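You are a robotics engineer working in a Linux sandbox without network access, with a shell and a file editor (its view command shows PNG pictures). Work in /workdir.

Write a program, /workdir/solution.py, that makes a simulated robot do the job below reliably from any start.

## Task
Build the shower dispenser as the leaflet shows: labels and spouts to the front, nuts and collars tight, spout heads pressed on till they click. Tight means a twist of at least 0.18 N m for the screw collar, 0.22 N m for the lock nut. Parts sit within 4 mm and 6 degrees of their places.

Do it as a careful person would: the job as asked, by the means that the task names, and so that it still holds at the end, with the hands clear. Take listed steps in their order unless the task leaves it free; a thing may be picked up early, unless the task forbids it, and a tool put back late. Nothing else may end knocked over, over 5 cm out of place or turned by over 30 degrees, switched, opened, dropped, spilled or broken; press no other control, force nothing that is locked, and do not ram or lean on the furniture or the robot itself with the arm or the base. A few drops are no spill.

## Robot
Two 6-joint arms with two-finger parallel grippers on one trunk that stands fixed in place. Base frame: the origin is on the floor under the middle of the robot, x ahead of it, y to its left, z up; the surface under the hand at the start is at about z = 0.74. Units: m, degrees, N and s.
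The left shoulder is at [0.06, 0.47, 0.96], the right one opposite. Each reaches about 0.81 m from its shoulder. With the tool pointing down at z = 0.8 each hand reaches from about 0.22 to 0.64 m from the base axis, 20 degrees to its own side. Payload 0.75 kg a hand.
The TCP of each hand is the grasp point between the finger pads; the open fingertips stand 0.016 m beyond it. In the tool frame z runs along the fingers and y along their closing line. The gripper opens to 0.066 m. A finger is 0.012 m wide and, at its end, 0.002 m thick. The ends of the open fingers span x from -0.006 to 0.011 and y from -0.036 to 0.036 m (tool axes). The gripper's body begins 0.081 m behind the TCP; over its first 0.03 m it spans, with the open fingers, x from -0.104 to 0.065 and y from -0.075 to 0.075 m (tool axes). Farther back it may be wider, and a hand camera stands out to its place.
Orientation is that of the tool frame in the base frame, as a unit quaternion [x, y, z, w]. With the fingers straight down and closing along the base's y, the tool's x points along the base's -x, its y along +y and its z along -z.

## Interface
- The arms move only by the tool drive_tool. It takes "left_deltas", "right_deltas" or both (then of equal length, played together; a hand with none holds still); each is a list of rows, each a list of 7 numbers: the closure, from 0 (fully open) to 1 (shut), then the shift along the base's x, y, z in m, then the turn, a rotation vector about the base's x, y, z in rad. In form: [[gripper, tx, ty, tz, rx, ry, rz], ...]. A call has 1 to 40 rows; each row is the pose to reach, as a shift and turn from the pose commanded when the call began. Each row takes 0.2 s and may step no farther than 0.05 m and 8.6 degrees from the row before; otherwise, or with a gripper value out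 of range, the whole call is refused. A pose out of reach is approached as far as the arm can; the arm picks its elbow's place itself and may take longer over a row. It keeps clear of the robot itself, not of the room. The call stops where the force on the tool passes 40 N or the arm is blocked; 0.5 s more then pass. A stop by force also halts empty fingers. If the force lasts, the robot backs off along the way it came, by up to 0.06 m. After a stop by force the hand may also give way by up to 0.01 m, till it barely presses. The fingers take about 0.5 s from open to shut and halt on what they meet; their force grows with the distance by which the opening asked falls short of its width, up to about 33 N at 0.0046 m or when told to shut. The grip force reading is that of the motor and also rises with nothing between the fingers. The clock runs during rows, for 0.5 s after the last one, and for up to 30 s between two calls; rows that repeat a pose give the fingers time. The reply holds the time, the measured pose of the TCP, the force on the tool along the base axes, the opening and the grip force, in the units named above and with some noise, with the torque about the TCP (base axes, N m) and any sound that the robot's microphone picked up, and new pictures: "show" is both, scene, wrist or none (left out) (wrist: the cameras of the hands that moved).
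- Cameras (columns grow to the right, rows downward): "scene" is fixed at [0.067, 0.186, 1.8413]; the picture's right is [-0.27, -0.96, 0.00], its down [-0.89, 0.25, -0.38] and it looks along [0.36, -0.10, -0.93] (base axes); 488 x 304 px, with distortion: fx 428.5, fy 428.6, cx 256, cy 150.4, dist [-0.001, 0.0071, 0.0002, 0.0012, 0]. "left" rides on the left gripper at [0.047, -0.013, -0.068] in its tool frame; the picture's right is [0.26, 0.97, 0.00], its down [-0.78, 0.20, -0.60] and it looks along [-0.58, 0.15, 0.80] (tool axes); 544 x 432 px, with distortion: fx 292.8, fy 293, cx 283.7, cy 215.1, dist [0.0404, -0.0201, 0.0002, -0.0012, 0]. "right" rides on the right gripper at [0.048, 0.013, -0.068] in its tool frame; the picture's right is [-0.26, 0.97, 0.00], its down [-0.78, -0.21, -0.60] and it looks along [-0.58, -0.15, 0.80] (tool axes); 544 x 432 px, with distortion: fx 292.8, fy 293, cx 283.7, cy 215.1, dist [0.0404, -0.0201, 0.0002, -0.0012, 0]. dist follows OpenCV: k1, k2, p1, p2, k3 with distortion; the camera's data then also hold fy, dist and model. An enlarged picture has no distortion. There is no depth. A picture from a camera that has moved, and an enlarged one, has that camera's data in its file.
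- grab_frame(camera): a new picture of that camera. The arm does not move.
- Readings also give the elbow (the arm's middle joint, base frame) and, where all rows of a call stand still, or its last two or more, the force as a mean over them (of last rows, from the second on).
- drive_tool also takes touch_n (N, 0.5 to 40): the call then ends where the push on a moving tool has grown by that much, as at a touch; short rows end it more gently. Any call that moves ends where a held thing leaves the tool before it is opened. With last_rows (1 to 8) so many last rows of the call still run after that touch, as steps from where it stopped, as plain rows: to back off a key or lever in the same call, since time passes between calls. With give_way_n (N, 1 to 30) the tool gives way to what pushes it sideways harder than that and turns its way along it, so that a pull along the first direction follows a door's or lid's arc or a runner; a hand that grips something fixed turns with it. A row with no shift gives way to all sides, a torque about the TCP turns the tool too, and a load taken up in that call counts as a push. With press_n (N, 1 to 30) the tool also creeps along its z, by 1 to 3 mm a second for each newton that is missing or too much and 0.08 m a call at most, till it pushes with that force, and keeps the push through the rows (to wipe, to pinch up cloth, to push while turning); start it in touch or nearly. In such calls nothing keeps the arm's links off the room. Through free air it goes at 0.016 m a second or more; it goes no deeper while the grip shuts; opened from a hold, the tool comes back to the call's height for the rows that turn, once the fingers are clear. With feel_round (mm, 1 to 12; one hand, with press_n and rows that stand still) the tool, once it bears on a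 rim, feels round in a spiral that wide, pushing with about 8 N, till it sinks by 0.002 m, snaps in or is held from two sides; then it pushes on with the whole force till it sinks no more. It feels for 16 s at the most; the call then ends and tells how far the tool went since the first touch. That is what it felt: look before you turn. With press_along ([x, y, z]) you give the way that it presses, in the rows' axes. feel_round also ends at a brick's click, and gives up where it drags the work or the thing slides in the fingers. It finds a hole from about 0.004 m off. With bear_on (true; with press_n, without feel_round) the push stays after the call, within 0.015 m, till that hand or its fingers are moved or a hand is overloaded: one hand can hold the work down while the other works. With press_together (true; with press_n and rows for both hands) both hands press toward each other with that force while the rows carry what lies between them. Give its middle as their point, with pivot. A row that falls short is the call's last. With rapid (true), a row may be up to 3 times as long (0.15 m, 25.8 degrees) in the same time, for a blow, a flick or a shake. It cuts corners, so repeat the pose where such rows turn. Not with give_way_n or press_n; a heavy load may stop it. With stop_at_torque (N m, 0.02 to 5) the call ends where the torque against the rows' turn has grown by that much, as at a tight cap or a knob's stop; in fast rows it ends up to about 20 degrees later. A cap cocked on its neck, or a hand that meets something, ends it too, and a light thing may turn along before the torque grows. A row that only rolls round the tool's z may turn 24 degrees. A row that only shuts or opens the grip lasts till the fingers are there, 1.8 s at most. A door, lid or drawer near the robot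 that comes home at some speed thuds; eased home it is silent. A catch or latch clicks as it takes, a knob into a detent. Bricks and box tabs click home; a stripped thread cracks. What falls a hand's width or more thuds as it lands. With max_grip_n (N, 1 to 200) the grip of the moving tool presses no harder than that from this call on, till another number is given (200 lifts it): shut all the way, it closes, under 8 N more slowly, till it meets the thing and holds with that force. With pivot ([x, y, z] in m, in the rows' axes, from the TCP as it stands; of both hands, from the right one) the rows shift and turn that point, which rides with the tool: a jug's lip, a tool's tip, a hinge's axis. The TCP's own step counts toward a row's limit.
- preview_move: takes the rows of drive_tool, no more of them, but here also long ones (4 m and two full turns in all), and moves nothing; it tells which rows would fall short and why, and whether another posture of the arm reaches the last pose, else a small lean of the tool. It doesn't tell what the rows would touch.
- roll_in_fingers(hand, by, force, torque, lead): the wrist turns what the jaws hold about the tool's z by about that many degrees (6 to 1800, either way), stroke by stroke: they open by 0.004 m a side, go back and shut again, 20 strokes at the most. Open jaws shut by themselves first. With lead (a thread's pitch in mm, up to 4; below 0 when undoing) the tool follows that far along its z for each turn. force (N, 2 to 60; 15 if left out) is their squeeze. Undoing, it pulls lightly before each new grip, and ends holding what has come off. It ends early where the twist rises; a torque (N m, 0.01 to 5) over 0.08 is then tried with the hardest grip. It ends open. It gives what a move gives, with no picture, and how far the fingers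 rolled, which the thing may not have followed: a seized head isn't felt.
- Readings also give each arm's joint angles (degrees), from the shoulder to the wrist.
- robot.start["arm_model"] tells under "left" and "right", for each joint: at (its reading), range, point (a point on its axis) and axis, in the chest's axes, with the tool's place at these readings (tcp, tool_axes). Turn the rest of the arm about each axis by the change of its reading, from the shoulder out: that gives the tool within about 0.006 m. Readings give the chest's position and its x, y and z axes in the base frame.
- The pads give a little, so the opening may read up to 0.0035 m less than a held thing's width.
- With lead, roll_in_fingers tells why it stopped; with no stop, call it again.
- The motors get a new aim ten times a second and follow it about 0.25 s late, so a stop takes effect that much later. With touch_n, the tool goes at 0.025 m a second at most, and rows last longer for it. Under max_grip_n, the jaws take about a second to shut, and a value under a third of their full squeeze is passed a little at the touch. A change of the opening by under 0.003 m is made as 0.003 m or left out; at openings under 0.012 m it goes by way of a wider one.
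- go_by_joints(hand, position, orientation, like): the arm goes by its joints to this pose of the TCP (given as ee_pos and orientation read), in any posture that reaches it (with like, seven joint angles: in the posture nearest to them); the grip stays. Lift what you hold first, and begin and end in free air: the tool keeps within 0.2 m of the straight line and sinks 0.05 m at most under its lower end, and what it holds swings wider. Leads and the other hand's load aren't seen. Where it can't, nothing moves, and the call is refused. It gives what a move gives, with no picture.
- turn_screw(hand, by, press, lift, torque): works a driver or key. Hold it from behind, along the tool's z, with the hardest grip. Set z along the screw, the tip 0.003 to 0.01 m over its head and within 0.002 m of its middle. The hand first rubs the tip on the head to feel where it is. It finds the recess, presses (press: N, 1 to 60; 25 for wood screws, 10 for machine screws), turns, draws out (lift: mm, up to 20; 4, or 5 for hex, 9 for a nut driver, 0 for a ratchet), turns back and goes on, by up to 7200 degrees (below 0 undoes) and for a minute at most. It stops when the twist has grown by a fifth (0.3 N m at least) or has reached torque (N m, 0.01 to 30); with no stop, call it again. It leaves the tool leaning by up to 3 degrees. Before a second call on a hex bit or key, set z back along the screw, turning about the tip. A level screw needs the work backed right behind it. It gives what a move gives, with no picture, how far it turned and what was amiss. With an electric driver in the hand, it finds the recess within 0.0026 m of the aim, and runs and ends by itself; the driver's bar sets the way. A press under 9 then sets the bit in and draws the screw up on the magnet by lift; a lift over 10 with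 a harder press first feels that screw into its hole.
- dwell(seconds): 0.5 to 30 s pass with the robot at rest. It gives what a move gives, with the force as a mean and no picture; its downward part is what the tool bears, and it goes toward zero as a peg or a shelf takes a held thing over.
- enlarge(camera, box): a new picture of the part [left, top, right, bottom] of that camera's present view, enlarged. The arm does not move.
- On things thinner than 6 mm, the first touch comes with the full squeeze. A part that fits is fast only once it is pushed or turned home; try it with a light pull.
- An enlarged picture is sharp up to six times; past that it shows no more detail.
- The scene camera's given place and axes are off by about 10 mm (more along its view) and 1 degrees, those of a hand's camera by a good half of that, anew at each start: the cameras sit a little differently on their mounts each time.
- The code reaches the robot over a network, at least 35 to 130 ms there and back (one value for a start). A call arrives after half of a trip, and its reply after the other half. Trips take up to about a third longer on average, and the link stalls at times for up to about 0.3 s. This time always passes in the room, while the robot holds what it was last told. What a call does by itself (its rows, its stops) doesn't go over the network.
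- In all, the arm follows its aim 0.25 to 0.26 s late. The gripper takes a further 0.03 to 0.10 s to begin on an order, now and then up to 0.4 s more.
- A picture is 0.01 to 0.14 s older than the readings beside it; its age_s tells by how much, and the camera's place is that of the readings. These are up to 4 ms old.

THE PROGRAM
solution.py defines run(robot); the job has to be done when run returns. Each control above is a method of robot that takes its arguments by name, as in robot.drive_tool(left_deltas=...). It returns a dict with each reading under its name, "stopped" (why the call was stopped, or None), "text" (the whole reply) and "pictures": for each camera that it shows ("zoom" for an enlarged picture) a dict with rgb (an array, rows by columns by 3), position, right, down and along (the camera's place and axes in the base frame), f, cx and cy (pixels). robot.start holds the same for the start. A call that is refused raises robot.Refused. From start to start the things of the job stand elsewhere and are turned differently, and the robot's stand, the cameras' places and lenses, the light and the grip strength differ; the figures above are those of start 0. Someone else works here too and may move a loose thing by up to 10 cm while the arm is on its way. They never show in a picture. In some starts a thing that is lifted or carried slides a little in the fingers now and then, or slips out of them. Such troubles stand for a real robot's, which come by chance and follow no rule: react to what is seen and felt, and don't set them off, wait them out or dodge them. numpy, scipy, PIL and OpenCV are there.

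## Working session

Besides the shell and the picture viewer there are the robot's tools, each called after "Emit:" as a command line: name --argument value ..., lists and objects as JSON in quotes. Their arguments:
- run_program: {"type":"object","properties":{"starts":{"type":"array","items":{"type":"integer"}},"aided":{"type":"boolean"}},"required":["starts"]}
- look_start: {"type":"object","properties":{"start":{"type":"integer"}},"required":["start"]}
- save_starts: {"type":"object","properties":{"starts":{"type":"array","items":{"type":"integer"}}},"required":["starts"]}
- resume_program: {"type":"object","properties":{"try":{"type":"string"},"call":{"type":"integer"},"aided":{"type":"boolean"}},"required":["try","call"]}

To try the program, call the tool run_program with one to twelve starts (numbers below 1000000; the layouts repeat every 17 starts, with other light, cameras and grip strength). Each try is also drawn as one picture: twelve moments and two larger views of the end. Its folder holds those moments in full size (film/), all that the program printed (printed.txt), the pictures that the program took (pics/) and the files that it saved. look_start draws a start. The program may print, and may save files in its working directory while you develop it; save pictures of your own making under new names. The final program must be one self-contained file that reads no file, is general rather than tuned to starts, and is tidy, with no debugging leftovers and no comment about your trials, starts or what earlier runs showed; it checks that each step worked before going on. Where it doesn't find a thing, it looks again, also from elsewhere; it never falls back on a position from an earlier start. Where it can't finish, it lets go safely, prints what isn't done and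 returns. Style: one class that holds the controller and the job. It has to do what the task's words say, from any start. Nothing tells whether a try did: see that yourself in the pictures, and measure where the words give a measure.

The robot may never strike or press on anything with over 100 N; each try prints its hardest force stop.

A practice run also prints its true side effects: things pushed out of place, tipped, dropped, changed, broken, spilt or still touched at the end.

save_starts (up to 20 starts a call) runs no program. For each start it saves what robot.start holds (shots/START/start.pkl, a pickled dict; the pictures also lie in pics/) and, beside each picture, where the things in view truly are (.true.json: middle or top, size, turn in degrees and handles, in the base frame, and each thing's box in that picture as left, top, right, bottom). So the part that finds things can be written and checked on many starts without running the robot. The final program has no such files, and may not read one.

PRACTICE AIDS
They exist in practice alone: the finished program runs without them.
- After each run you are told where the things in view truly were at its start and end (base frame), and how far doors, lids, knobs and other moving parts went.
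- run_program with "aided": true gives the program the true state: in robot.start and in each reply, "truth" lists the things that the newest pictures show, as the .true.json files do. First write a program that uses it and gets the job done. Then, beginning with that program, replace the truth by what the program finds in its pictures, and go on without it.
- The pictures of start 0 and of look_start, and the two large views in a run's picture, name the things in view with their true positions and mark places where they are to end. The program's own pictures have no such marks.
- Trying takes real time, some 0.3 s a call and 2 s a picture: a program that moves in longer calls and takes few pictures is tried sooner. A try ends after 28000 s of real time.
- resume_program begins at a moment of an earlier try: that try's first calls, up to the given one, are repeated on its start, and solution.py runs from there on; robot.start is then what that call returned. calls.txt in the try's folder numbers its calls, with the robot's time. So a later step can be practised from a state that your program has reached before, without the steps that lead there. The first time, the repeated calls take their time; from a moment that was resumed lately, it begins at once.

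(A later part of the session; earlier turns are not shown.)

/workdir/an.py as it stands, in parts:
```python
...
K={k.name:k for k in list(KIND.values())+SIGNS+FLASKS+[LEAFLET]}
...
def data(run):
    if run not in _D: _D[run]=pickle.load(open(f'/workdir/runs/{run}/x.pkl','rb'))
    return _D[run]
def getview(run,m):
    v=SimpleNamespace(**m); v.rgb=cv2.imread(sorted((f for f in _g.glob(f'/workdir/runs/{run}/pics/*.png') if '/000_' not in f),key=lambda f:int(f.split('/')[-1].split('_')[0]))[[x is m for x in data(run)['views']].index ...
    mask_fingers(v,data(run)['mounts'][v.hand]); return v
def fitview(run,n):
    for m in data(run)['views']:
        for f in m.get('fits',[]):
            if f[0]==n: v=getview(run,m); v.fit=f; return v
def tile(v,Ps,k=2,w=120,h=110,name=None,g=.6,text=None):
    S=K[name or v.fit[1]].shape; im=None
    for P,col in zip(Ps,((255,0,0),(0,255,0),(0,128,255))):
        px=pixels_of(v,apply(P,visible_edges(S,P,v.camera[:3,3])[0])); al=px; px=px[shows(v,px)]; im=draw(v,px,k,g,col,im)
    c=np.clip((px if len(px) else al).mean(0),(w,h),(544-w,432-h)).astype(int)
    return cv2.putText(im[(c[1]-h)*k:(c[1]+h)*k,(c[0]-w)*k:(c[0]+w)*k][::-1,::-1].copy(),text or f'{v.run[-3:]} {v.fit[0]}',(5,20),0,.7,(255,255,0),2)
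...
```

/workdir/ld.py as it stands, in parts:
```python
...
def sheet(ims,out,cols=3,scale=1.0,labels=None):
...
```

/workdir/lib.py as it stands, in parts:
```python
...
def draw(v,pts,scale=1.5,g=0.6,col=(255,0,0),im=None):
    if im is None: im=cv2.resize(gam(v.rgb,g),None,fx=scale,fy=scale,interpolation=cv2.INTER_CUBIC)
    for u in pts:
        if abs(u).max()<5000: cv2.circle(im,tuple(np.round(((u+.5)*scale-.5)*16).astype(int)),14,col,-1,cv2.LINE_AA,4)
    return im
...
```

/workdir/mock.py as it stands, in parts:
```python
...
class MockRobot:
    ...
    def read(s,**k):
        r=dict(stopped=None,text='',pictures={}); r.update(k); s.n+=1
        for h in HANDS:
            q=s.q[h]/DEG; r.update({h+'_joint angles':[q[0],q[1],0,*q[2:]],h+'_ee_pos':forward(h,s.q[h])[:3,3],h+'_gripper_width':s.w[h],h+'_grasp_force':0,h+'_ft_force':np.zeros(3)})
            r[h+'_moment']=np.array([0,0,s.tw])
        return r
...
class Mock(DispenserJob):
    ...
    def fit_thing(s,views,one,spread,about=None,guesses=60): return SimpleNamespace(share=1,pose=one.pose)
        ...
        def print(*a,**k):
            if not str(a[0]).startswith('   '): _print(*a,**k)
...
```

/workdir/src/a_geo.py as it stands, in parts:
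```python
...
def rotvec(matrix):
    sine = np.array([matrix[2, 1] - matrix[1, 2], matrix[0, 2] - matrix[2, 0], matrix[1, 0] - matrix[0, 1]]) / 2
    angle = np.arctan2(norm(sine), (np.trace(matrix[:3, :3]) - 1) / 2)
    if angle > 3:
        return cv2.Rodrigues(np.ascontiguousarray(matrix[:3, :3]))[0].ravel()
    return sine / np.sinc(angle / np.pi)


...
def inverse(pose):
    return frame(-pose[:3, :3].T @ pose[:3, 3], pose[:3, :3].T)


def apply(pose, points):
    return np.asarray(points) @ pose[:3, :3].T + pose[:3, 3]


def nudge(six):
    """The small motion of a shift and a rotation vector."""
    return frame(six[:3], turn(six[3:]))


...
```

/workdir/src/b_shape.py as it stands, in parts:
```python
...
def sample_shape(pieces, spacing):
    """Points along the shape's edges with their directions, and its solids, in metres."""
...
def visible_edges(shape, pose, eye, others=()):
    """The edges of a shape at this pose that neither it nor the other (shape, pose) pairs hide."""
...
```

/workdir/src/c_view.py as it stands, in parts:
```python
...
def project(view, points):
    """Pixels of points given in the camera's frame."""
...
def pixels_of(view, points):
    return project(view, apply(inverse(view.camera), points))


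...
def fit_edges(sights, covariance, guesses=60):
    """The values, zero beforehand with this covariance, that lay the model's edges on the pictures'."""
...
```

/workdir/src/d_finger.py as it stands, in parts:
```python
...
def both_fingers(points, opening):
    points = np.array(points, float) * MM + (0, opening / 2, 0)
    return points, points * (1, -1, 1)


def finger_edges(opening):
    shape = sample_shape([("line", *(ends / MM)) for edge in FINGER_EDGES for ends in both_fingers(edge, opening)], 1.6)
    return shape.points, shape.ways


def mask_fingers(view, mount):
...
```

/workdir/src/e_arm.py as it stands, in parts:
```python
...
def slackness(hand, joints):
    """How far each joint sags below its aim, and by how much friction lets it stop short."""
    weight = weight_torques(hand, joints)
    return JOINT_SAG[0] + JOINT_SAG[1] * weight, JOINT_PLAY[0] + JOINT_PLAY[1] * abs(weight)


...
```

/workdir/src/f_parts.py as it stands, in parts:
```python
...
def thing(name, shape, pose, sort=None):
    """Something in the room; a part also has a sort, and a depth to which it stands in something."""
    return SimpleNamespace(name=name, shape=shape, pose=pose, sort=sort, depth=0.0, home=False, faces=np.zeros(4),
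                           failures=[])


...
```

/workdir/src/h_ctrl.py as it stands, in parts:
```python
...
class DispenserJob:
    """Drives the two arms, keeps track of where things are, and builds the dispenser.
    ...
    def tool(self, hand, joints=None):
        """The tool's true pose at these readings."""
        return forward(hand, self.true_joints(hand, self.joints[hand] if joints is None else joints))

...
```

View /workdir/v/a.png

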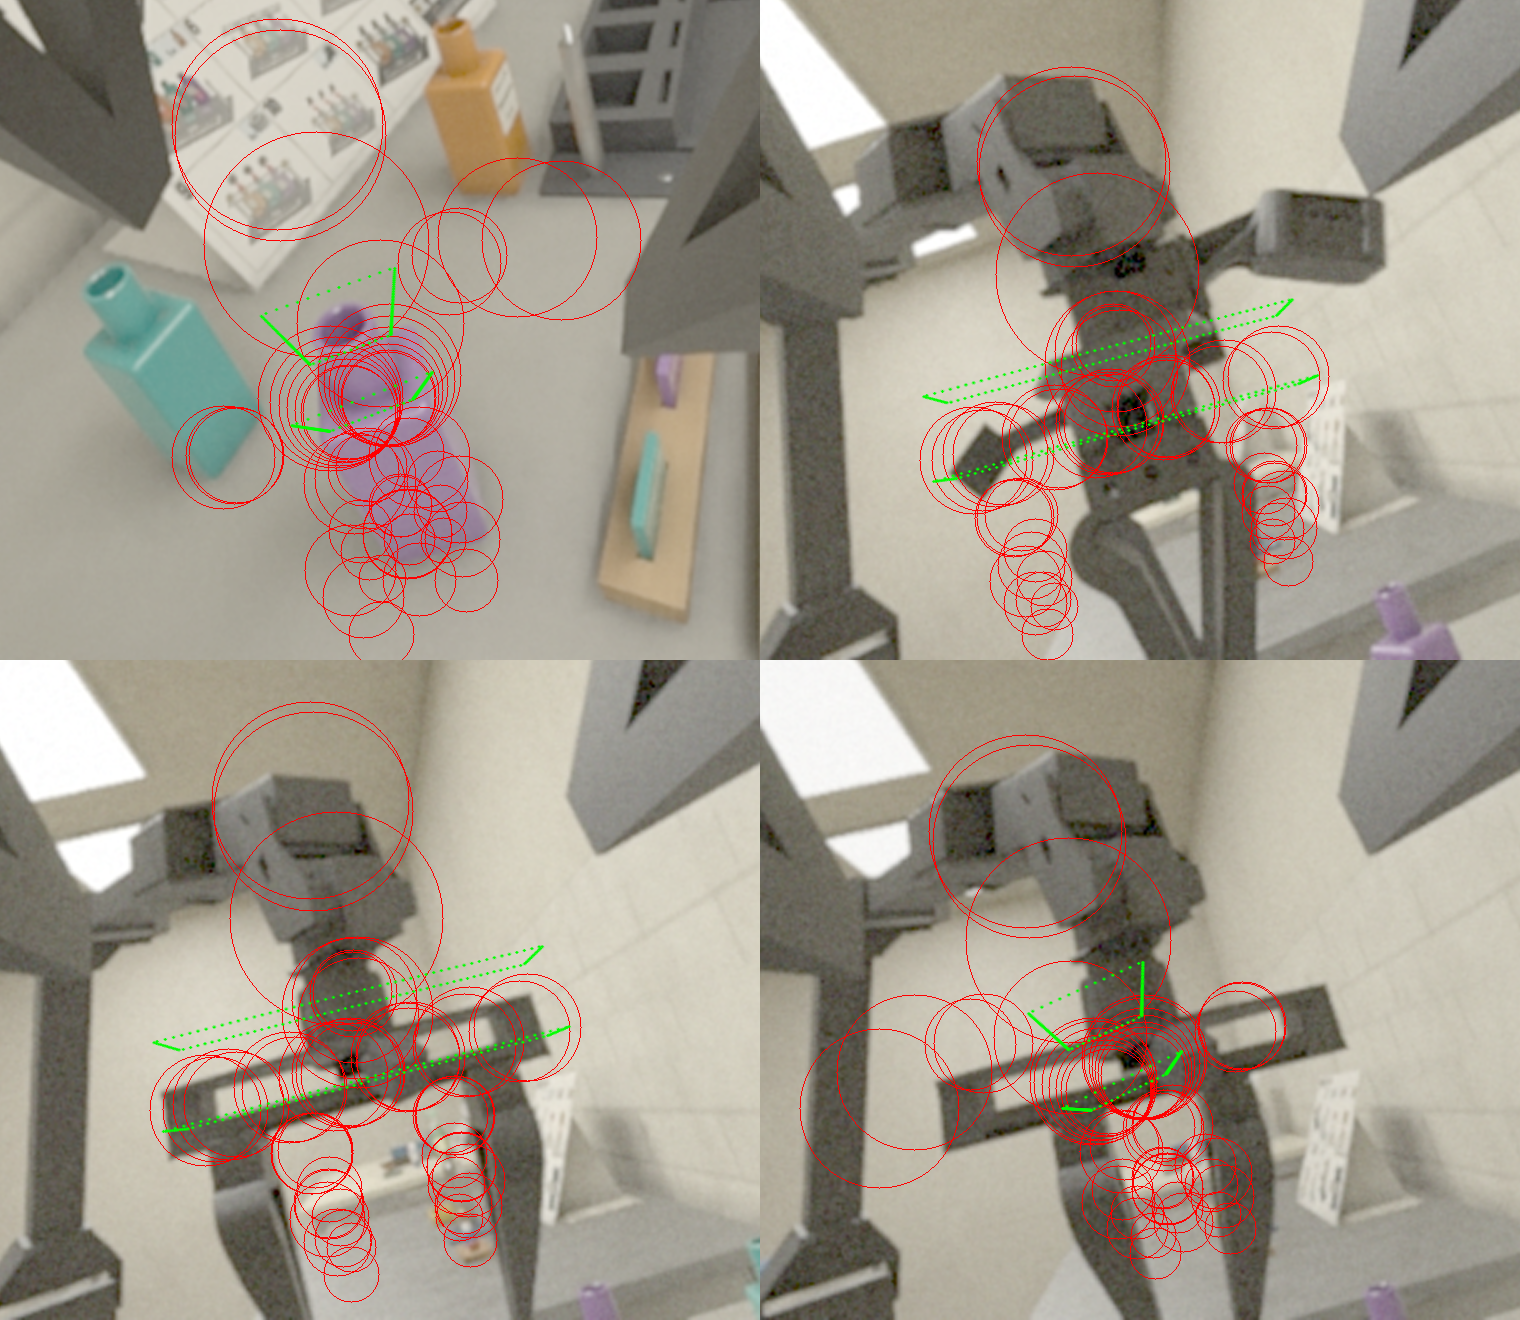

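```bash
cd /workdir && sed -n '/CARRY drip grid/,$p' runs/032_start103/log.txt | sed -e 's/  */ /g' | cut -c1-140 | head -75
```

```text
CARRY drip grid l g4 lean40 az270>270 c4.0 span to [-80.1 0. 10. ]
 fit#9 drip grid rest share 0.86 n215 [-0.06 0.72 -0.25 0. -0.01 -0.07]
 fingers {'left': (20, 0.0198, 0.1)}
 fit#10 drip grid rest share 0.63 n178 [ 0.48 -1.36 0.4 -0.16 -0.03 0.03]
 143 glide z42.7 miss [-1.15 0.61 -0.84] rot [-0.05 0.34 -0.01] push 0.3 
 fit#11 drip grid rest share 0.55 n150 [ 0.06 0.65 0.62 -0.15 -0.04 -0.04]
 145 glide z21.8 miss [-1.26 0.54 -0.04] rot [-0.06 0.31 0.27] push 0.7 
 146 glide z21.8 miss [-1.11 0.12 -0.5 ] rot [-0. -0.09 -0.22] push -1.3 
 fingers {'left': (0, 0.005, 32.7)}
 148 glide z12.2 miss [0.62 1.09 1.58] rot [ 0.04 -0.07 -0.28] push -1.2 
 fit#12 drip grid held share 0.55 n80 [-0.64 -0.12 0.41 0.09 0.26 -0.08]
 fit#13 drip grid held share 0.57 n83 [-0.51 -0.35 1.19 -0.08 -0.1 -0.12]
 fit#14 drip grid held share 0.60 n80 [-0.06 -0.02 0.06 0.01 -0.03 -0.02]
 fit#15 drip grid held share 0.60 n80 [-0.06 -0.02 0.07 0.02 -0.05 -0.02]
 152 glide z27.0 miss [ 1.63 -0.01 -0.81] rot [-0. 0.1 0.46] push 0.7 
 153 glide z27.0 miss [ 0.37 2.04 -2.34] rot [ 0.67 0.05 -0.09] push -5.2 
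 154 glide z27.0 miss [ 0.08 -0.86 -0.56] rot [-0.2 0.25 0.15] push -1.4 
 155 glide z27.0 miss [-0.14 0.64 -1.91] rot [0.08 0.14 0.06] push -2.6 
 156 glide* z15.1 miss [ 0.48 -0.73 2.63] rot [-0.05 0.37 0.31] push 0.8 
 157 glide* z7.7 miss [ 0.44 -1.08 3.16] rot [-0.21 -0.04 0.48] push 0.8 
 fingers {'left': (14, 0.0141, 0.0)}
 159 glide z54.3 miss [ 1.82 -0.44 1.26] rot [-0.37 0.1 0.18] push -0.9 
 160 glide z85.8 miss [-0.46 0.41 0.64] rot [0. 0.09 0.22] push -0.5 
 fit#16 drip grid rest share 0.60 n131 [-3.63 -0.71 0.25 0.01 -0.04 0.36]
 RESULT drip grid [-3.63 -0.71 0.25 0. 0. 0.36]
== MARK c02 161 real 419 cpu 67 sim 314
CARRY drip grid r g4 lean0 az90>90 c1.0 span to [-80.1 0. 10. ]
 fit#17 drip grid rest share 0.83 n185 [-0.66 0.24 -0.19 -0.01 -0.03 -0.18]
 fingers {'right': (20, 0.02, 0.1)}
 fit#18 drip grid rest share 0.66 n127 [ 0.3 -0.52 0.4 0.05 -0.05 0.15]
 168 glide z60.5 miss [2.18 0.19 2.35] rot [-0.13 -0.21 -0.32] push 1.2 
 fit#19 drip grid rest share 0.63 n137 [ 0.23 0.35 0.48 0.05 -0.07 -0.02]
 170 glide z32.9 miss [-0.28 0.56 1.33] rot [-0.42 -0.01 0.03] push 1.0 
 fingers {'right': (0, 0.005, 32.9)}
 172 glide z35.8 miss [-1.05 -2.23 -1.27] rot [-0.86 0.14 -0.03] push -6.3 
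 fit#20 drip grid held share 0.60 n54 [-0.21 0.07 -0.01 -0.03 0.03 -0.16]
 fit#21 drip grid held share 0.62 n55 [-0.34 0.07 0.19 -0.02 -0.43 -0.13]
 STOPPED stopped in row 2 (right hand): the held thing left the tool; the commanded pose is now the measured one
Starting over: the right arm was stopped on its way.
 fingers {'right': (14, 0.0141, 0.0)}
 176 glide z89.5 miss [-1.3 -1.21 -3.84] rot [-0.19 0.4 -0.04] push -7.2 
 177 glide z125.6 miss [-1.21 -1.95 -1.76] rot [-0.2 0.05 0.12] push -6.7 
 cand drip grid ['0.19/0.51', '0.15/0.46', '0.00/0.28', '0.00/0.12', '0.00/0.11', '0.00/0.30'] [ 396.79 -113.84 777.23] -1 0
== MARK c03 183 real 458 cpu 71 sim 362
CARRY drip grid r g4 lean10 az90>90 c1.1 span to [-80.1 0. 10. ]
 fit#22 drip grid rest share 0.62 n186 [-3. 3.71 0.01 0. -0.01 0.07]
 fingers {'right': (20, 0.02, 0.1)}
 fit#23 drip grid rest share 0.59 n132 [-4.11 2.74 0.38 0.04 -0. 0.17]
 189 glide z87.2 miss [ 2.26 -1.88 2.83] rot [-0.03 0.1 -0.34] push 0.2 
 fit#24 drip grid rest share 0.46 n146 [-1.53 -0.35 0.02 -0.06 -0.05 -0.07]
 191 glide z59.6 miss [1.92 0.71 0.46] rot [-0.12 -0.05 -0.03] push 0.5 
 192 glide z59.6 miss [-0.05 0.24 -0.98] rot [-0.03 0.16 -0.01] push 0.5 
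 fingers {'right': (0, 0.0, 25.6)}
Starting over: the fingers missed the drip grid.
 fingers {'right': (14, 0.0141, 0.0)}
 195 glide z88.5 miss [-0.31 -1.64 -0.32] rot [-0.33 0.11 0.24] push -7.4 
 196 glide z127.6 miss [-1.29 -0.75 -1.38] rot [-0.23 0.16 0.21] push -6.6 
 cand drip grid ['0.00/0.33', '0.00/0.26', '0.00/0.31', '0.00/0.08', '0.00/0.22', '0.00/0.11'] [ 401.97 -117.99 777.67] -6 0
 cand drip grid ['0.16/0.42', '0.11/0.38', '0.00/0.28', '0.00/0.11', '0.00/0.10', '0.00/0.10'] [ 396.08 -125.23 776.26] 0 0
== MARK c04 202 real 482 cpu 76 sim 393
CARRY drip grid r g4 lean-12 az270>270 c1.2 span to [-80.1 0. 10. ]
 fit#25 drip grid rest share 0.50 n154 [-1.03 -2.54 -0.69 -0.02 0.03 -0.48]
 fingers {'right': (20, 0.02, 0.0)}
 fit#26 drip grid rest share 0.53 n161 [ 0.46 0.75 0.27 0.02 -0.04 0.05]
 208 glide z85.2 miss [-0.16 0.16 1.92] rot [ 0.08 -0. 0.02] push 0.6 
 fit#27 drip grid rest share 0.49 n165 [ 2. -2.33 0.65 0.01 -0.06 0.07]
 210 glide z58.5 miss [-0.56 -1.45 -1.15] rot [-0.41 0.16 0.24] push 1.6 
 211 glide z58.5 miss [ 0.07 0.46 -0.38] rot [ 0.14 -0.04 0.36] push -6.9 
 fingers {'right': (0, 0.0, 25.7)}
Starting over: the fingers missed the drip grid.
 fingers {'right': (14, 0.0141, 0.0)}
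 214 glide z88.4 miss [-2.82 -0.23 -2.48] rot [-0.25 0.3 0.29] push -3.9 
 215 glide z125.1 miss [-0.46 -1.4 -2.05] rot [0.02 0.18 0.07] push -7.4 
 cand drip grid ['0.19/0.45', '0.00/0.34', '0.00/0.25', '0.00/0.24', '0.00/0.11', '0.00/0.12'] [ 398.42 -121.31 775.55] 0 0
== MARK c05 219 real 502 cpu 80 sim 416
```

```bash
cd /workdir && sed -n '/CARRY lock nut l g27 lean0 az315/,$p' runs/032_start100/log.txt | sed -e 's/  */ /g' | cut -c1-200 | head -60
```

```text
CARRY lock nut l g27 lean0 az315>105 c2.7 span 150 to [ 0. 132. 116.3]
 fingers {'left': (43, 0.0433, 0.1)}
 fit#95 lock nut rest share 0.78 n81 [ 0.11 -0.11 -0.48 0.01 0.01 0. ]
 429 glide z38.9 miss [ 1.68 1.92 -2.37] rot [0.11 0.26 0.31] push 0.3 
 fit#96 lock nut rest share 0.84 n81 [ 0.32 -0.02 -0.25 0.01 0.01 0. ]
 431 glide z10.6 miss [1.23 0.69 0.73] rot [0.1 0.24 0.16] push 0.9 
 432 glide z10.6 miss [ 0.5 -0.35 0.6 ] rot [ 0.09 0.02 -0.13] push -4.9 
 fingers {'left': (0, 0.0258, 32.8)}
 434 glide z9.7 miss [ 1.26 -0.82 -0.52] rot [-0.26 -0.17 -0.18] push -0.1 
 fit#97 lock nut held share 0.26 n50 [ 0.21 0.31 0.26 -0.01 0.03 0. ]
 fit#98 lock nut held share 0.55 n48 [-1.77 0.49 3.43 -0.02 3.3 0.12]
 fit#99 lock nut held share 0.68 n48 [-0.43 0.27 0.33 0. -0.43 0. ]
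 fit#100 lock nut held share 0.73 n48 [-0.94 0.21 1.07 -0. -0.06 -0. ]
 439 glide z128.8 miss [-0.54 -0.49 0.36] rot [-0.06 0.1 0.15] push 3.8 
 440 glide z128.8 miss [-0.44 -0.56 0.33] rot [-0.09 0.06 0.15] push 4.4 
 441 glide z128.8 miss [-0.36 -0.55 0.34] rot [-0.1 0.05 0.16] push 3.7 
 442 glide z128.8 miss [-0.36 -0.55 0.34] rot [-0.1 0.05 0.16] push 2.2 
 443 glide* z119.1 miss [ 0.51 -2.72 5.64] rot [-0.6 -0.32 0. ] push 5.6 
 444 glide z126.8 miss [-0.46 0.12 -0.33] rot [ 0.17 0.1 -0.16] push -8.4 
 STOPPED stopped in row 5 (left hand): it sank and bears again, or is held from two sides; the commanded pose is now the measured one
 FEEL 445 ['the left tool went since the first touch: [0.0, -0.0021, -0.0024]', 'stopped in row 5 (left hand): it sank and bears again, or is held from two sides; the commanded pose is now the measure
 446 glide z137.8 miss [-0.79 1.42 -5.84] rot [0.42 0.37 0.05] push -7.6 
Starting over: the lock nut slipped out.
 fingers {'left': (35, 0.0351, 0.0)}
 448 glide z173.1 miss [-0.13 0.15 -2.92] rot [0.05 0.02 0.03] push -6.6 
 449 glide z210.1 miss [0.79 0.36 0.43] rot [-0.03 -0.03 -0.03] push 0.8 
 cand lock nut ['0.14/0.42', '0.00/0.33', '0.00/0.26', '0.00/0.09', '0.00/0.10', '0.00/0.07'] [483.03 165.47 871.63] -8 0
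== MARK c13 453 real 926 cpu 134 sim 854
CARRY lock nut l g27 lean10 az60>345 c2.7 span 150 to [ 0. 132. 116.3]
 fingers {'left': (43, 0.0431, 0.0)}
 fit#101 lock nut rest share 0.17 n81 [ -0.17 -10.15 -0.21 0.01 0. 0. ]
Starting over: the lock nut is not where it was.
 fingers {'left': (35, 0.0351, 0.2)}
 458 glide z242.4 miss [-0.62 -0.29 0. ] rot [-0.1 -0.08 -0.06] push -0.0 
 459 glide z281.8 miss [-0.72 -1.28 -0.35] rot [0.28 0.14 0.23] push 1.3 
 cand lock nut ['0.00/0.21', '0.00/0.21', '0.00/0.26', '0.00/0.18', '0.00/0.24', '0.00/0.25'] [481.24 100.75 871.79] -7 0
 cand lock nut ['0.08/0.62', '0.00/0.28', '0.00/0.26', '0.00/0.18', '0.00/0.24', '0.00/0.25'] [488.83 160.19 871.59] -7 0
 cand lock nut ['0.08/0.62', '0.00/0.28', '0.00/0.18', '0.00/0.19', '0.00/0.20', '0.00/0.20'] [488.83 160.19 871.59] -7 0
 cand lock nut ['0.06/0.39', '0.00/0.25', '0.00/0.31', '0.00/0.29', '0.00/0.19', '0.00/0.20'] [475.44 154.69 871.36] -8 0
 cand lock nut ['0.05/0.36', '0.00/0.25', '0.00/0.31', '0.00/0.29', '0.00/0.17', '0.00/0.21'] [479.27 156.29 871.01] -8 0
 cand lock nut ['0.10/0.40', '0.01/0.41', '0.00/0.25', '0.00/0.24', '0.00/0.18', '0.00/0.12'] [478.89 158.08 871.02] -7 0
== MARK c14 475 real 971 cpu 140 sim 911
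CARRY lock nut l g27 lean-12 az60>315 c2.8 span 150 to [ 0. 132. 116.3]
 fingers {'left': (43, 0.0431, 0.1)}
 fit#102 lock nut rest share 0.21 n81 [ 8.67 0.39 0.1 -0. 0.01 0. ]
Starting over: the lock nut is not where it was.
 fingers {'left': (35, 0.0351, 0.1)}
 480 glide z240.7 miss [-0.3 0.63 -0.8 ] rot [ 0.01 -0.03 -0.28] push 0.6 
 481 glide z279.0 miss [-0.09 0.98 -0.21] rot [ 0.02 0.02 -0.13] push 0.9 
 cand lock nut ['0.17/0.40', '0.04/0.54', '0.00/0.24', '0.00/0.15', '0.00/0.21', '0.00/0.18'] [488.89 157.54 870.45] -8 0
== MARK c15 485 real 989 cpu 143 sim 940
CARRY lock nut l g27 lean20 az60>15 c3.0 span 150 to [ 0. 132. 116.3]
 fingers {'left': (43, 0.0431, 0.0)}
 fit#103 lock nut rest share 0.38 n81 [-3.14 -4.64 -0.29 -0.01 0.01 0. ]
 489 glide z168.5 miss [1.06 0.32 1.39] rot [-0.2 -0.12 0.18] push 1.2 
 fit#104 lock nut rest share 0.38 n81 [-0.59 -1.47 -0.35 0. -0. 0. ]
 491 glide z141.8 miss [ 0.31 -0.84 0.66] rot [-0.24 -0.22 0.26] push 0.7 
 fingers {'left': (0, 0.0239, 33.0)}
 493 glide z141.6 miss [-0.61 1.09 -3.48] rot [0.26 0.5 0.44] push -6.8 
 fit#105 lock nut held share 0.29 n46 [-0.42 0. -0.59 -0. 0.08 0. ]
```

```bash
cd /workdir && python3 - <<'EOF'
exec(open('/workdir/an.py').read().split("if __name__")[0])
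L=[]
for run,ids in (('032_start103',[16,17,20,22,23,25]),('032_start100',[96,97,99,100,101,103])):
    for n in ids:
        v=fitview(run,n); L.append(tile(v,[v.fit[3]],2,120,96))
sheet(L,'v/a.png',4,.8)
EOF
```

```text
(no output)
```

View /workdir/v/a.png

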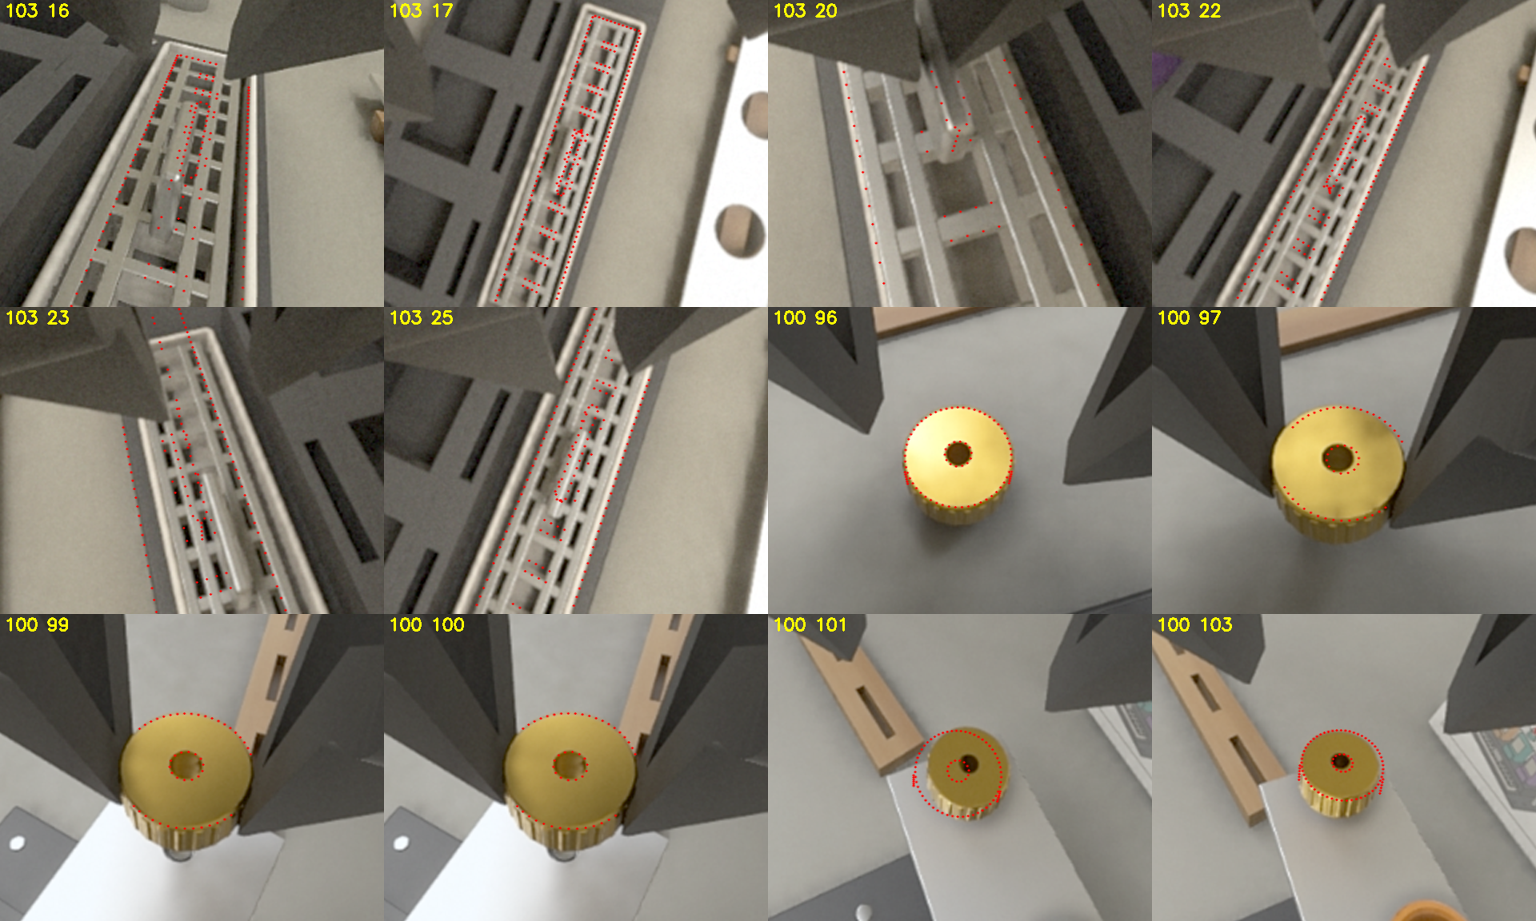

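```bash
cd /workdir && grep -l "left the tool" runs/*/log.txt runs/*/printed.txt 2>/dev/null; for d in runs/0{24,25,26,27,28,29,30,31,32}_*; do echo -n "$(basename $d):$(grep -c CARRY $d/log.txt) "; done; echo; cat > t43.py <<'EOF'
exec(open('/workdir/an.py').read().split("if __name__")[0])
for d in sorted(_g.glob('runs/032_*')):
    run=d[5:]; D=data(run); M=D['moves']; R={r[0]:r for r in D['rec']}
    print(run,{h:six(D['errors'][h][12:]).tolist() for h in HANDS})
    for i,m in enumerate(M):
        if m['stopped'] and 'torque' not in m['stopped'] or (m['stopped'] and i%9==0):
            nx=[x for x in M[i+1:i+6] if x['hand']==m['hand'] and x['free'] and len(x['path'])>1]
            if nx: x=nx[0]; print('  ',m['stopped'][18:60],'err',f3((x['q']-x['path'][-1])/DEG),'sag',f3(slackness(m['hand'],m['q'])[0]/DEG))
EOF
python3 t43.py
```

```text
runs/018_start0/log.txt
runs/032_start103/log.txt
024_start0:0 024_start3:0 025_start0:0 026_start0:0 027_start0:0 028_start18:0 028_start20:0 028_start24:0 028_start26:0 028_start29:0 028_start31:0 028_start32:0 028_start33:0 029_start0:0 029_start18:0 029_start20:0 029_start26:0 030_start0:2 030_start18:7 030_start24:17 030_start33:3 031_start33:0 032_start100:18 032_start101:3 032_start102:14 032_start103:8 032_start104:2 032_start105:23 032_start106:8 032_start107:23 
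032_start100 {'left': [0.05, 0.11, 0.03, -0.17, -0.06, -0.06], 'right': [-0.01, 0.0, -0.04, -0.24, 0.08, 0.06]}
   (left hand): the torque grew by the amount err [-0.06 -0.36  1.19  0.09 -0.93  0.1 ] sag [0.   1.35 0.5  0.   0.04 0.  ]
032_start101 {'left': [0.01, 0.05, 0.05, -0.24, -0.15, -0.13], 'right': [0.03, 0.1, 0.03, -0.13, 0.11, 0.05]}
032_start102 {'left': [-0.09, 0.11, -0.01, -0.17, 0.02, 0.04], 'right': [0.11, 0.14, 0.1, -0.25, 0.1, 0.03]}
   (right hand): the torque grew by the amoun err [-0.05 -0.37  1.06 -0.03 -1.04 -0.14] sag [ 0.    1.23  0.47 -0.    0.03  0.  ]
032_start103 {'left': [-0.03, 0.08, 0.05, -0.12, -0.03, -0.02], 'right': [0.05, 0.06, -0.01, -0.12, 0.08, 0.06]}
   right hand): the held thing left the tool; err [-0.05  0.3   0.28  0.17 -0.17 -0.09] sag [ 0.    1.28  0.44 -0.02  0.04  0.  ]
032_start104 {'left': [0.03, 0.1, -0.04, -0.16, -0.01, -0.05], 'right': [0.03, 0.12, 0.01, -0.19, 0.12, 0.09]}
032_start105 {'left': [-0.02, 0.11, 0.04, -0.17, -0.06, -0.03], 'right': [0.03, 0.08, 0.01, -0.14, 0.08, 0.06]}
032_start106 {'left': [-0.09, 0.03, 0.08, -0.2, -0.05, 0.03], 'right': [0.06, 0.13, 0.1, -0.15, 0.11, -0.01]}
032_start107 {'left': [-0.08, 0.14, 0.17, -0.14, -0.12, -0.08], 'right': [0.1, 0.17, 0.09, -0.17, 0.06, -0.04]}
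   (left hand): the torque grew by the amount err [ 0.05 -0.26  1.01  0.04 -0.82  0.38] sag [0.   1.42 0.51 0.   0.04 0.  ]
   right hand): the force on the tool passed  err [  5.09  -9.23  16.82 -15.31 -18.49  42.64] sag [ 0.    1.46  0.55 -0.08  0.19  0.  ]
   right hand): the force on the tool passed  err [  4.87  -9.07  16.31 -14.51 -17.8   43.34] sag [ 0.    1.46  0.55 -0.08  0.19  0.  ]
   right hand): the arm was blocked (hand on  err [  4.71  -8.75  15.49 -14.11 -16.81  44.14] sag [ 0.    1.46  0.55 -0.08  0.19  0.  ]
   right hand): the arm was blocked (hand on  err [-0.18 -0.14  0.68  0.28 -0.07 -0.54] sag [ 0.    1.46  0.55 -0.09  0.18  0.  ]
```

```bash
cd /workdir && grep -n -B12 -A14 "force on the tool passed" runs/032_start107/log.txt | sed -e 's/  */ /g' | cut -c1-190 | head -70; grep -B6 -A3 "left the tool" runs/018_start0/log.txt | cut -c1-160 | head -30
```

```text
703- fingers {'right': (42, 0.0423, 0.0)}
704- fingers {'right': (0, 0.0324, 15.0)}
705- run 75 0.08 0.0324 False
706- fingers {'right': (42, 0.0426, 0.1)}
707- fingers {'right': (0, 0.0333, 14.5)}
708- run 41 -0.09 0.033 True
709- fingers {'right': (42, 0.042, 0.2)}
710- 806 glide z137.0 miss [-1.13 -0.5 -3.62] rot [-0.11 0.33 0.3 ] push -2.1 
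711- 807 glide z137.0 miss [-0.3 -0.26 -0.46] rot [ 0. -0.09 0.28] push -3.7 
712- fingers {'right': (0, 0.0324, 33.0)}
713- tight [ 0. 0.01 -0. 0. -0.07 -0.02 -0.01 0.01 -0.01 0.02 0.04 0.03 0.05 0.04 0.06 0.04]
714- fingers {'right': (42, 0.0423, 0.1)}
715: STOPPED stopped in row 8 (right hand): the force on the tool passed its limit at 47 N (the readings are from after the stop); the commanded pose is now the measured one
716: STOPPED stopped in row 4 (right hand): the force on the tool passed its limit at 40 N (the readings are from after the stop); the commanded pose is now the measured one
717: 826 glide z136.5 miss [-6.1 0.15 1.34] rot [ 0.04 8.3 -33.36] push 2.6 stopped in row 4 (right hand): the force on the tool passed its limit at 40 N (the readings are from after the sto
718- STOPPED stopped in row 4 (right hand): the arm was blocked (hand on something outside); the commanded pose is now the measured one
719- 827 glide z136.5 miss [-5.92 0.21 2.36] rot [ 0.23 9.64 -34.08] push 2.3 stopped in row 4 (right hand): the arm was blocked (hand on something outside); the commanded pose is now the me
720- STOPPED stopped in row 4 (right hand): the arm was blocked (hand on something outside); the commanded pose is now the measured one
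721- 828 glide z136.5 miss [-5.75 0.33 2.94] rot [ 0.14 10.77 -34.64] push 1.8 stopped in row 4 (right hand): the arm was blocked (hand on something outside); the commanded pose is now the m
722- fingers {'right': (0, 0.0345, 17.1)}
723- run 35 -0.46 0.0345 True
724- fingers {'right': (42, 0.0417, 0.0)}
725- 833 glide z136.2 miss [-2.13 -0.42 -2.02] rot [-0.11 0.22 0.46] push 0.8 
726- 834 glide z136.2 miss [-0.21 1.1 -1.47] rot [ 0.2 -0.16 0.32] push 0.3 
727- 835 glide z136.2 miss [-1.77 0.25 -1.95] rot [-0.03 0.2 0.41] push -1.8 
728- fingers {'right': (0, 0.0321, 32.5)}
729- tight [ 0. -0.03 -0.07 -0.07 -0.12 -0.1 -0.13 0.01 0.02 0.22 0.37 0.49]
730- fingers {'right': (42, 0.042, 0.1)}
731- 849 glide z160.3 miss [ 0.74 0.48 -1. ] rot [ 0.08 -0.25 0.3 ] push -0.6 
503 turn 90 miss [-0.28  0.05 -0.21  0.43  0.1   0.26] F [8.6, 10.9, -1.2] M [-0.14, 0.04, -0.11] w 0.036 0.0 None
  peek 65
== MARK t12 504 124
   505 glide z117.3 miss [ 0.43  0.4  -1.22] rot [-0.13 -0.07  0.36] F [9.0, 11.5, -1.6] 
   fingers {'right': (0, 0.0261, 9.0)}
507 turn -45 miss [ 8.69  0.02  0.47 -1.05 -0.66  0.95] F [-3.1, -2.2, 0.0] M [0.11, 0.01, 0.28] w 0.0249 9.5 None
508 turn -45 miss [19.82  0.38  1.72 -1.11 -4.18  0.97] F [2.7, 4.6, -0.6] M [-0.08, -0.23, -0.08] w 0.0087 0.7 stopped in row 9 (right hand): the held thing le
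   fingers {'right': (36, 0.036, 0.1)}
510 turn 90 miss [-0.2   2.81 -1.47  0.72  0.04  0.04] F [9.0, 11.9, -2.1] M [-0.08, 0.0, -0.06] w 0.036 0.0 None
== MARK t13 510 137
```

```bash
cd /workdir && cat > t44.py <<'EOF'
exec(open('/workdir/an.py').read().split("if __name__")[0])
for run in ('032_start100','032_start102','032_start107'):
  D=data(run); j=DispenserJob.__new__(DispenserJob); j.errors=D['errors']; j.mounts=D['mounts']; seen=set()
  for m in D['views']:
    F=m.get('fits',[])
    if len(F)==2 and F[0][4] is not None and (F[0][1],m['hand']) not in seen:
        f=F[0]; seen.add((f[1],m['hand'])); v=getview(run,m); h=v.hand; v.free[:]=1; M=D['mounts'][h]; out=[]
        for side in (0,1):
            S=sample_shape([("line", *(both_fingers(e,v.opening)[side] / MM)) for e in FINGER_EDGES], 1.6)
            fit=fit_edges([(v,lambda x:(S.points,S.ways),lambda x:inverse(M)@nudge(x))],[.01*MM,1.5*MM,.01*MM,1e-5,1e-5,1e-5]); out.append((round(fit.values[1]*1e3,2),round(fit.share,2)))
        mask_fingers(v,M); one=thing(f[1],K[f[1]].shape,f[2]); j.things=[]
        fit=j.fit_thing([v],one,[1.5*MM,1.5*MM,1.5*MM,.25*DEG,1*DEG,.5*DEG],f[4],100)
        T=j.tool(h,v.joints); print(run[-3:],h[0],f[0],f[1],round(v.opening*1e3,1),'fingers dy',out,'part in tool',f3(T[:3,:3].T@f[4][:3,:3]@fit.values[:3],1e3),round(fit.share,2))
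EOF
python3 t44.py
```

```text
100 l 4 drip pan 1.8 fingers dy [(np.float64(-0.06), 0.63), (np.float64(-0.05), 0.86)] part in tool [-0.    0.38 -0.55] 0.75
100 l 12 drip grid 5.0 fingers dy [(np.float64(-0.04), 0.72), (np.float64(-0.06), 0.68)] part in tool [ 0.   -0.53  0.07] 0.78
100 l 27 body wash sign 3.8 fingers dy [(np.float64(0.05), 0.67), (np.float64(-0.03), 0.65)] part in tool [ 0.33  0.81 -0.03] 0.62
100 l 34 conditioner sign 3.8 fingers dy [(np.float64(0.05), 0.68), (np.float64(-0.12), 0.81)] part in tool [-0.43  0.54  0.09] 0.53
100 l 41 shampoo sign 3.8 fingers dy [(np.float64(0.03), 0.67), (np.float64(-0.09), 0.7)] part in tool [-1.39 -0.36  0.47] 0.46
100 l 48 body wash flask 24.8 fingers dy [(np.float64(0.01), 0.78), (np.float64(-0.01), 0.74)] part in tool [-0.24  0.65 -0.24] 0.68
100 r 55 body wash flask 24.8 fingers dy [(np.float64(0.14), 0.55), (np.float64(-0.04), 0.74)] part in tool [-0.97  0.1   1.21] 0.58
100 l 62 conditioner flask 24.4 fingers dy [(np.float64(-0.09), 0.76), (np.float64(0.05), 0.81)] part in tool [-0.21 -0.41 -0.42] 0.61
100 l 71 shampoo flask 24.4 fingers dy [(np.float64(-0.07), 0.76), (np.float64(0.05), 0.78)] part in tool [ 0.39 -0.54 -0.28] 0.58
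100 l 79 locking yoke 47.3 fingers dy [(np.float64(-0.03), 0.84), (np.float64(0.02), 0.9)] part in tool [-0.89 -0.17 -0.07] 0.68
100 r 90 lock nut 25.8 fingers dy [(np.float64(0.04), 0.76), (np.float64(0.06), 0.81)] part in tool [-0.47 -0.48  0.39] 0.64
100 l 97 lock nut 25.8 fingers dy [(np.float64(-0.08), 0.77), (np.float64(0.07), 0.87)] part in tool [-0.22  1.34 -0.31] 0.9
102 l 4 drip pan 1.9 fingers dy [(np.float64(-0.11), 0.55), (np.float64(0.13), 0.36)] part in tool [ 0.   -0.36  0.23] 0.64
102 l 20 drip grid 5.1 fingers dy [(np.float64(-0.06), 0.75), (np.float64(0.14), 0.27)] part in tool [0.41 0.47 1.18] 0.59
102 l 31 body wash sign 3.8 fingers dy [(np.float64(0.03), 0.69), (np.float64(0.01), 0.26)] part in tool [0.09 0.37 0.98] 0.46
102 l 38 conditioner sign 3.8 fingers dy [(np.float64(-0.0), 0.7), (np.float64(0.05), 0.34)] part in tool [0.35 0.03 1.12] 0.75
102 l 45 shampoo sign 3.8 fingers dy [(np.float64(0.04), 0.7), (np.float64(0.06), 0.34)] part in tool [ 0.58  0.15 -1.17] 0.54
102 l 66 body wash flask 24.8 fingers dy [(np.float64(0.01), 0.74), (np.float64(-0.01), 0.84)] part in tool [ 0.06 -0.55  0.4 ] 0.5
102 l 73 conditioner flask 24.8 fingers dy [(np.float64(-0.0), 0.75), (np.float64(-0.03), 0.83)] part in tool [-0.13 -0.44  1.01] 0.49
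102 l 80 shampoo flask 24.8 fingers dy [(np.float64(-0.01), 0.73), (np.float64(-0.03), 0.89)] part in tool [0.28 0.19 0.33] 0.61
102 l 88 locking yoke 47.3 fingers dy [(np.float64(-0.03), 0.81), (np.float64(0.03), 0.6)] part in tool [-1.1   0.54 -0.03] 0.75
102 r 97 lock nut 25.7 fingers dy [(np.float64(-0.04), 0.87), (np.float64(0.06), 0.77)] part in tool [-0.11  0.25  1.32] 0.57
102 l 104 lock nut 25.4 fingers dy [(np.float64(0.06), 0.81), (np.float64(-0.05), 0.82)] part in tool [ 0.02 -0.53 -0.6 ] 0.85
107 l 4 drip pan 1.8 fingers dy [(np.float64(-0.09), 0.58), (np.float64(-0.05), 0.83)] part in tool [ 0.06 -0.17 -0.28] 0.54
107 l 12 drip grid 5.1 fingers dy [(np.float64(-0.13), 0.7), (np.float64(0.05), 0.7)] part in tool [ 0.27  0.76 -0.09] 0.61
107 l 19 body wash sign 3.9 fingers dy [(np.float64(-0.11), 0.62), (np.float64(0.03), 0.81)] part in tool [0.88 0.35 0.28] 0.51
107 l 28 conditioner sign 3.9 fingers dy [(np.float64(-0.11), 0.71), (np.float64(0.02), 0.84)] part in tool [ 0.03 -0.37  0.36] 0.79
107 l 35 shampoo sign 3.9 fingers dy [(np.float64(-0.14), 0.58), (np.float64(0.06), 0.7)] part in tool [-1.06  0.59 -0.18] 0.77
107 l 44 body wash flask 24.3 fingers dy [(np.float64(-0.06), 0.77), (np.float64(-0.01), 0.8)] part in tool [ 0.09 -0.8  -0.04] 0.58
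107 l 75 conditioner flask 24.3 fingers dy [(np.float64(-0.07), 0.79), (np.float64(0.01), 0.85)] part in tool [-0.34 -1.01 -0.51] 0.61
107 l 82 shampoo flask 24.9 fingers dy [(np.float64(-0.08), 0.8), (np.float64(0.01), 0.82)] part in tool [-0.96 -0.52 -0.77] 0.75
107 r 90 locking yoke 47.4 fingers dy [(np.float64(-0.05), 0.67), (np.float64(0.01), 0.86)] part in tool [ 0.98  1.44 -0.09] 0.71
107 r 97 lock nut 25.5 fingers dy [(np.float64(0.02), 0.83), (np.float64(0.03), 0.73)] part in tool [0.42 1.91 0.59] 0.68
107 l 104 lock nut 25.2 fingers dy [(np.float64(-0.04), 0.81), (np.float64(-0.02), 0.82)] part in tool [0.06 0.01 0.34] 0.79
107 r 118 pump insert 12.3 fingers dy [(np.float64(0.13), 0.8), (np.float64(-0.03), 0.83)] part in tool [-0.59  0.19  1.42] 0.56
107 r 139 screw collar 32.7 fingers dy [(np.float64(-0.05), 0.76), (np.float64(0.09), 0.8)] part in tool [-0.25 -0.31  0.17] 0.8
107 r 162 spout head 25.5 fingers dy [(np.float64(-0.04), 0.69), (np.float64(0.03), 0.84)] part in tool [-0.48  1.57  0.83] 0.59
```

```bash
cd /workdir && cat > t45.py <<'EOF'
exec(open('/workdir/an.py').read().split("if __name__")[0])
L=[]
for run,n in (('032_start107',97),('032_start107',104),('032_start107',162),('032_start107',90),('032_start100',97),('032_start100',90)):
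    v=fitview(run,n); D=data(run); M=D['mounts'][v.hand]; P=v.fit[2]; S=K[v.fit[1]].shape
    px=pixels_of(v,apply(P,visible_edges(S,P,v.camera[:3,3])[0])); im=draw(v,px,3,.45)
    im=draw(v,project(v,apply(inverse(M),finger_edges(v.opening)[0])),3,col=(0,255,0),im=im)
    j=DispenserJob.__new__(DispenserJob); j.errors=D['errors']; j.mounts=D['mounts']; H=inverse(j.tool(v.hand,v.joints))@P; print(n,f3(apply(H,K[v.fit[1]].grips[0].point),1e3),f3(rotvec(inverse(H))/DEG))
    c=(project(v,apply(inverse(M),(0.003,0,0.005)))*3).astype(int); L.append(im[c[1]-260:c[1]+260,c[0]-330:c[0]+330][::-1,::-1].copy())
sheet(L,'v/a.png',3,.8)
EOF
python3 t45.py
```

```text
97 [ 2.77 -1.75  8.25] [  68.88 -166.22   -0.14]
104 [ 3.88 -0.08  8.05] [166.42 -68.2    0.15]
162 [ 3.18 -1.59  9.49] [-163.18  -22.51  -60.04]
90 [ 1.88 -1.45 11.06] [-113.75 -112.81  -25.34]
97 [ 2.38 -1.16  9.88] [ -68.86 -166.19    0.04]
90 [2.36 0.15 8.79] [  21.97 -166.78    2.33]
```

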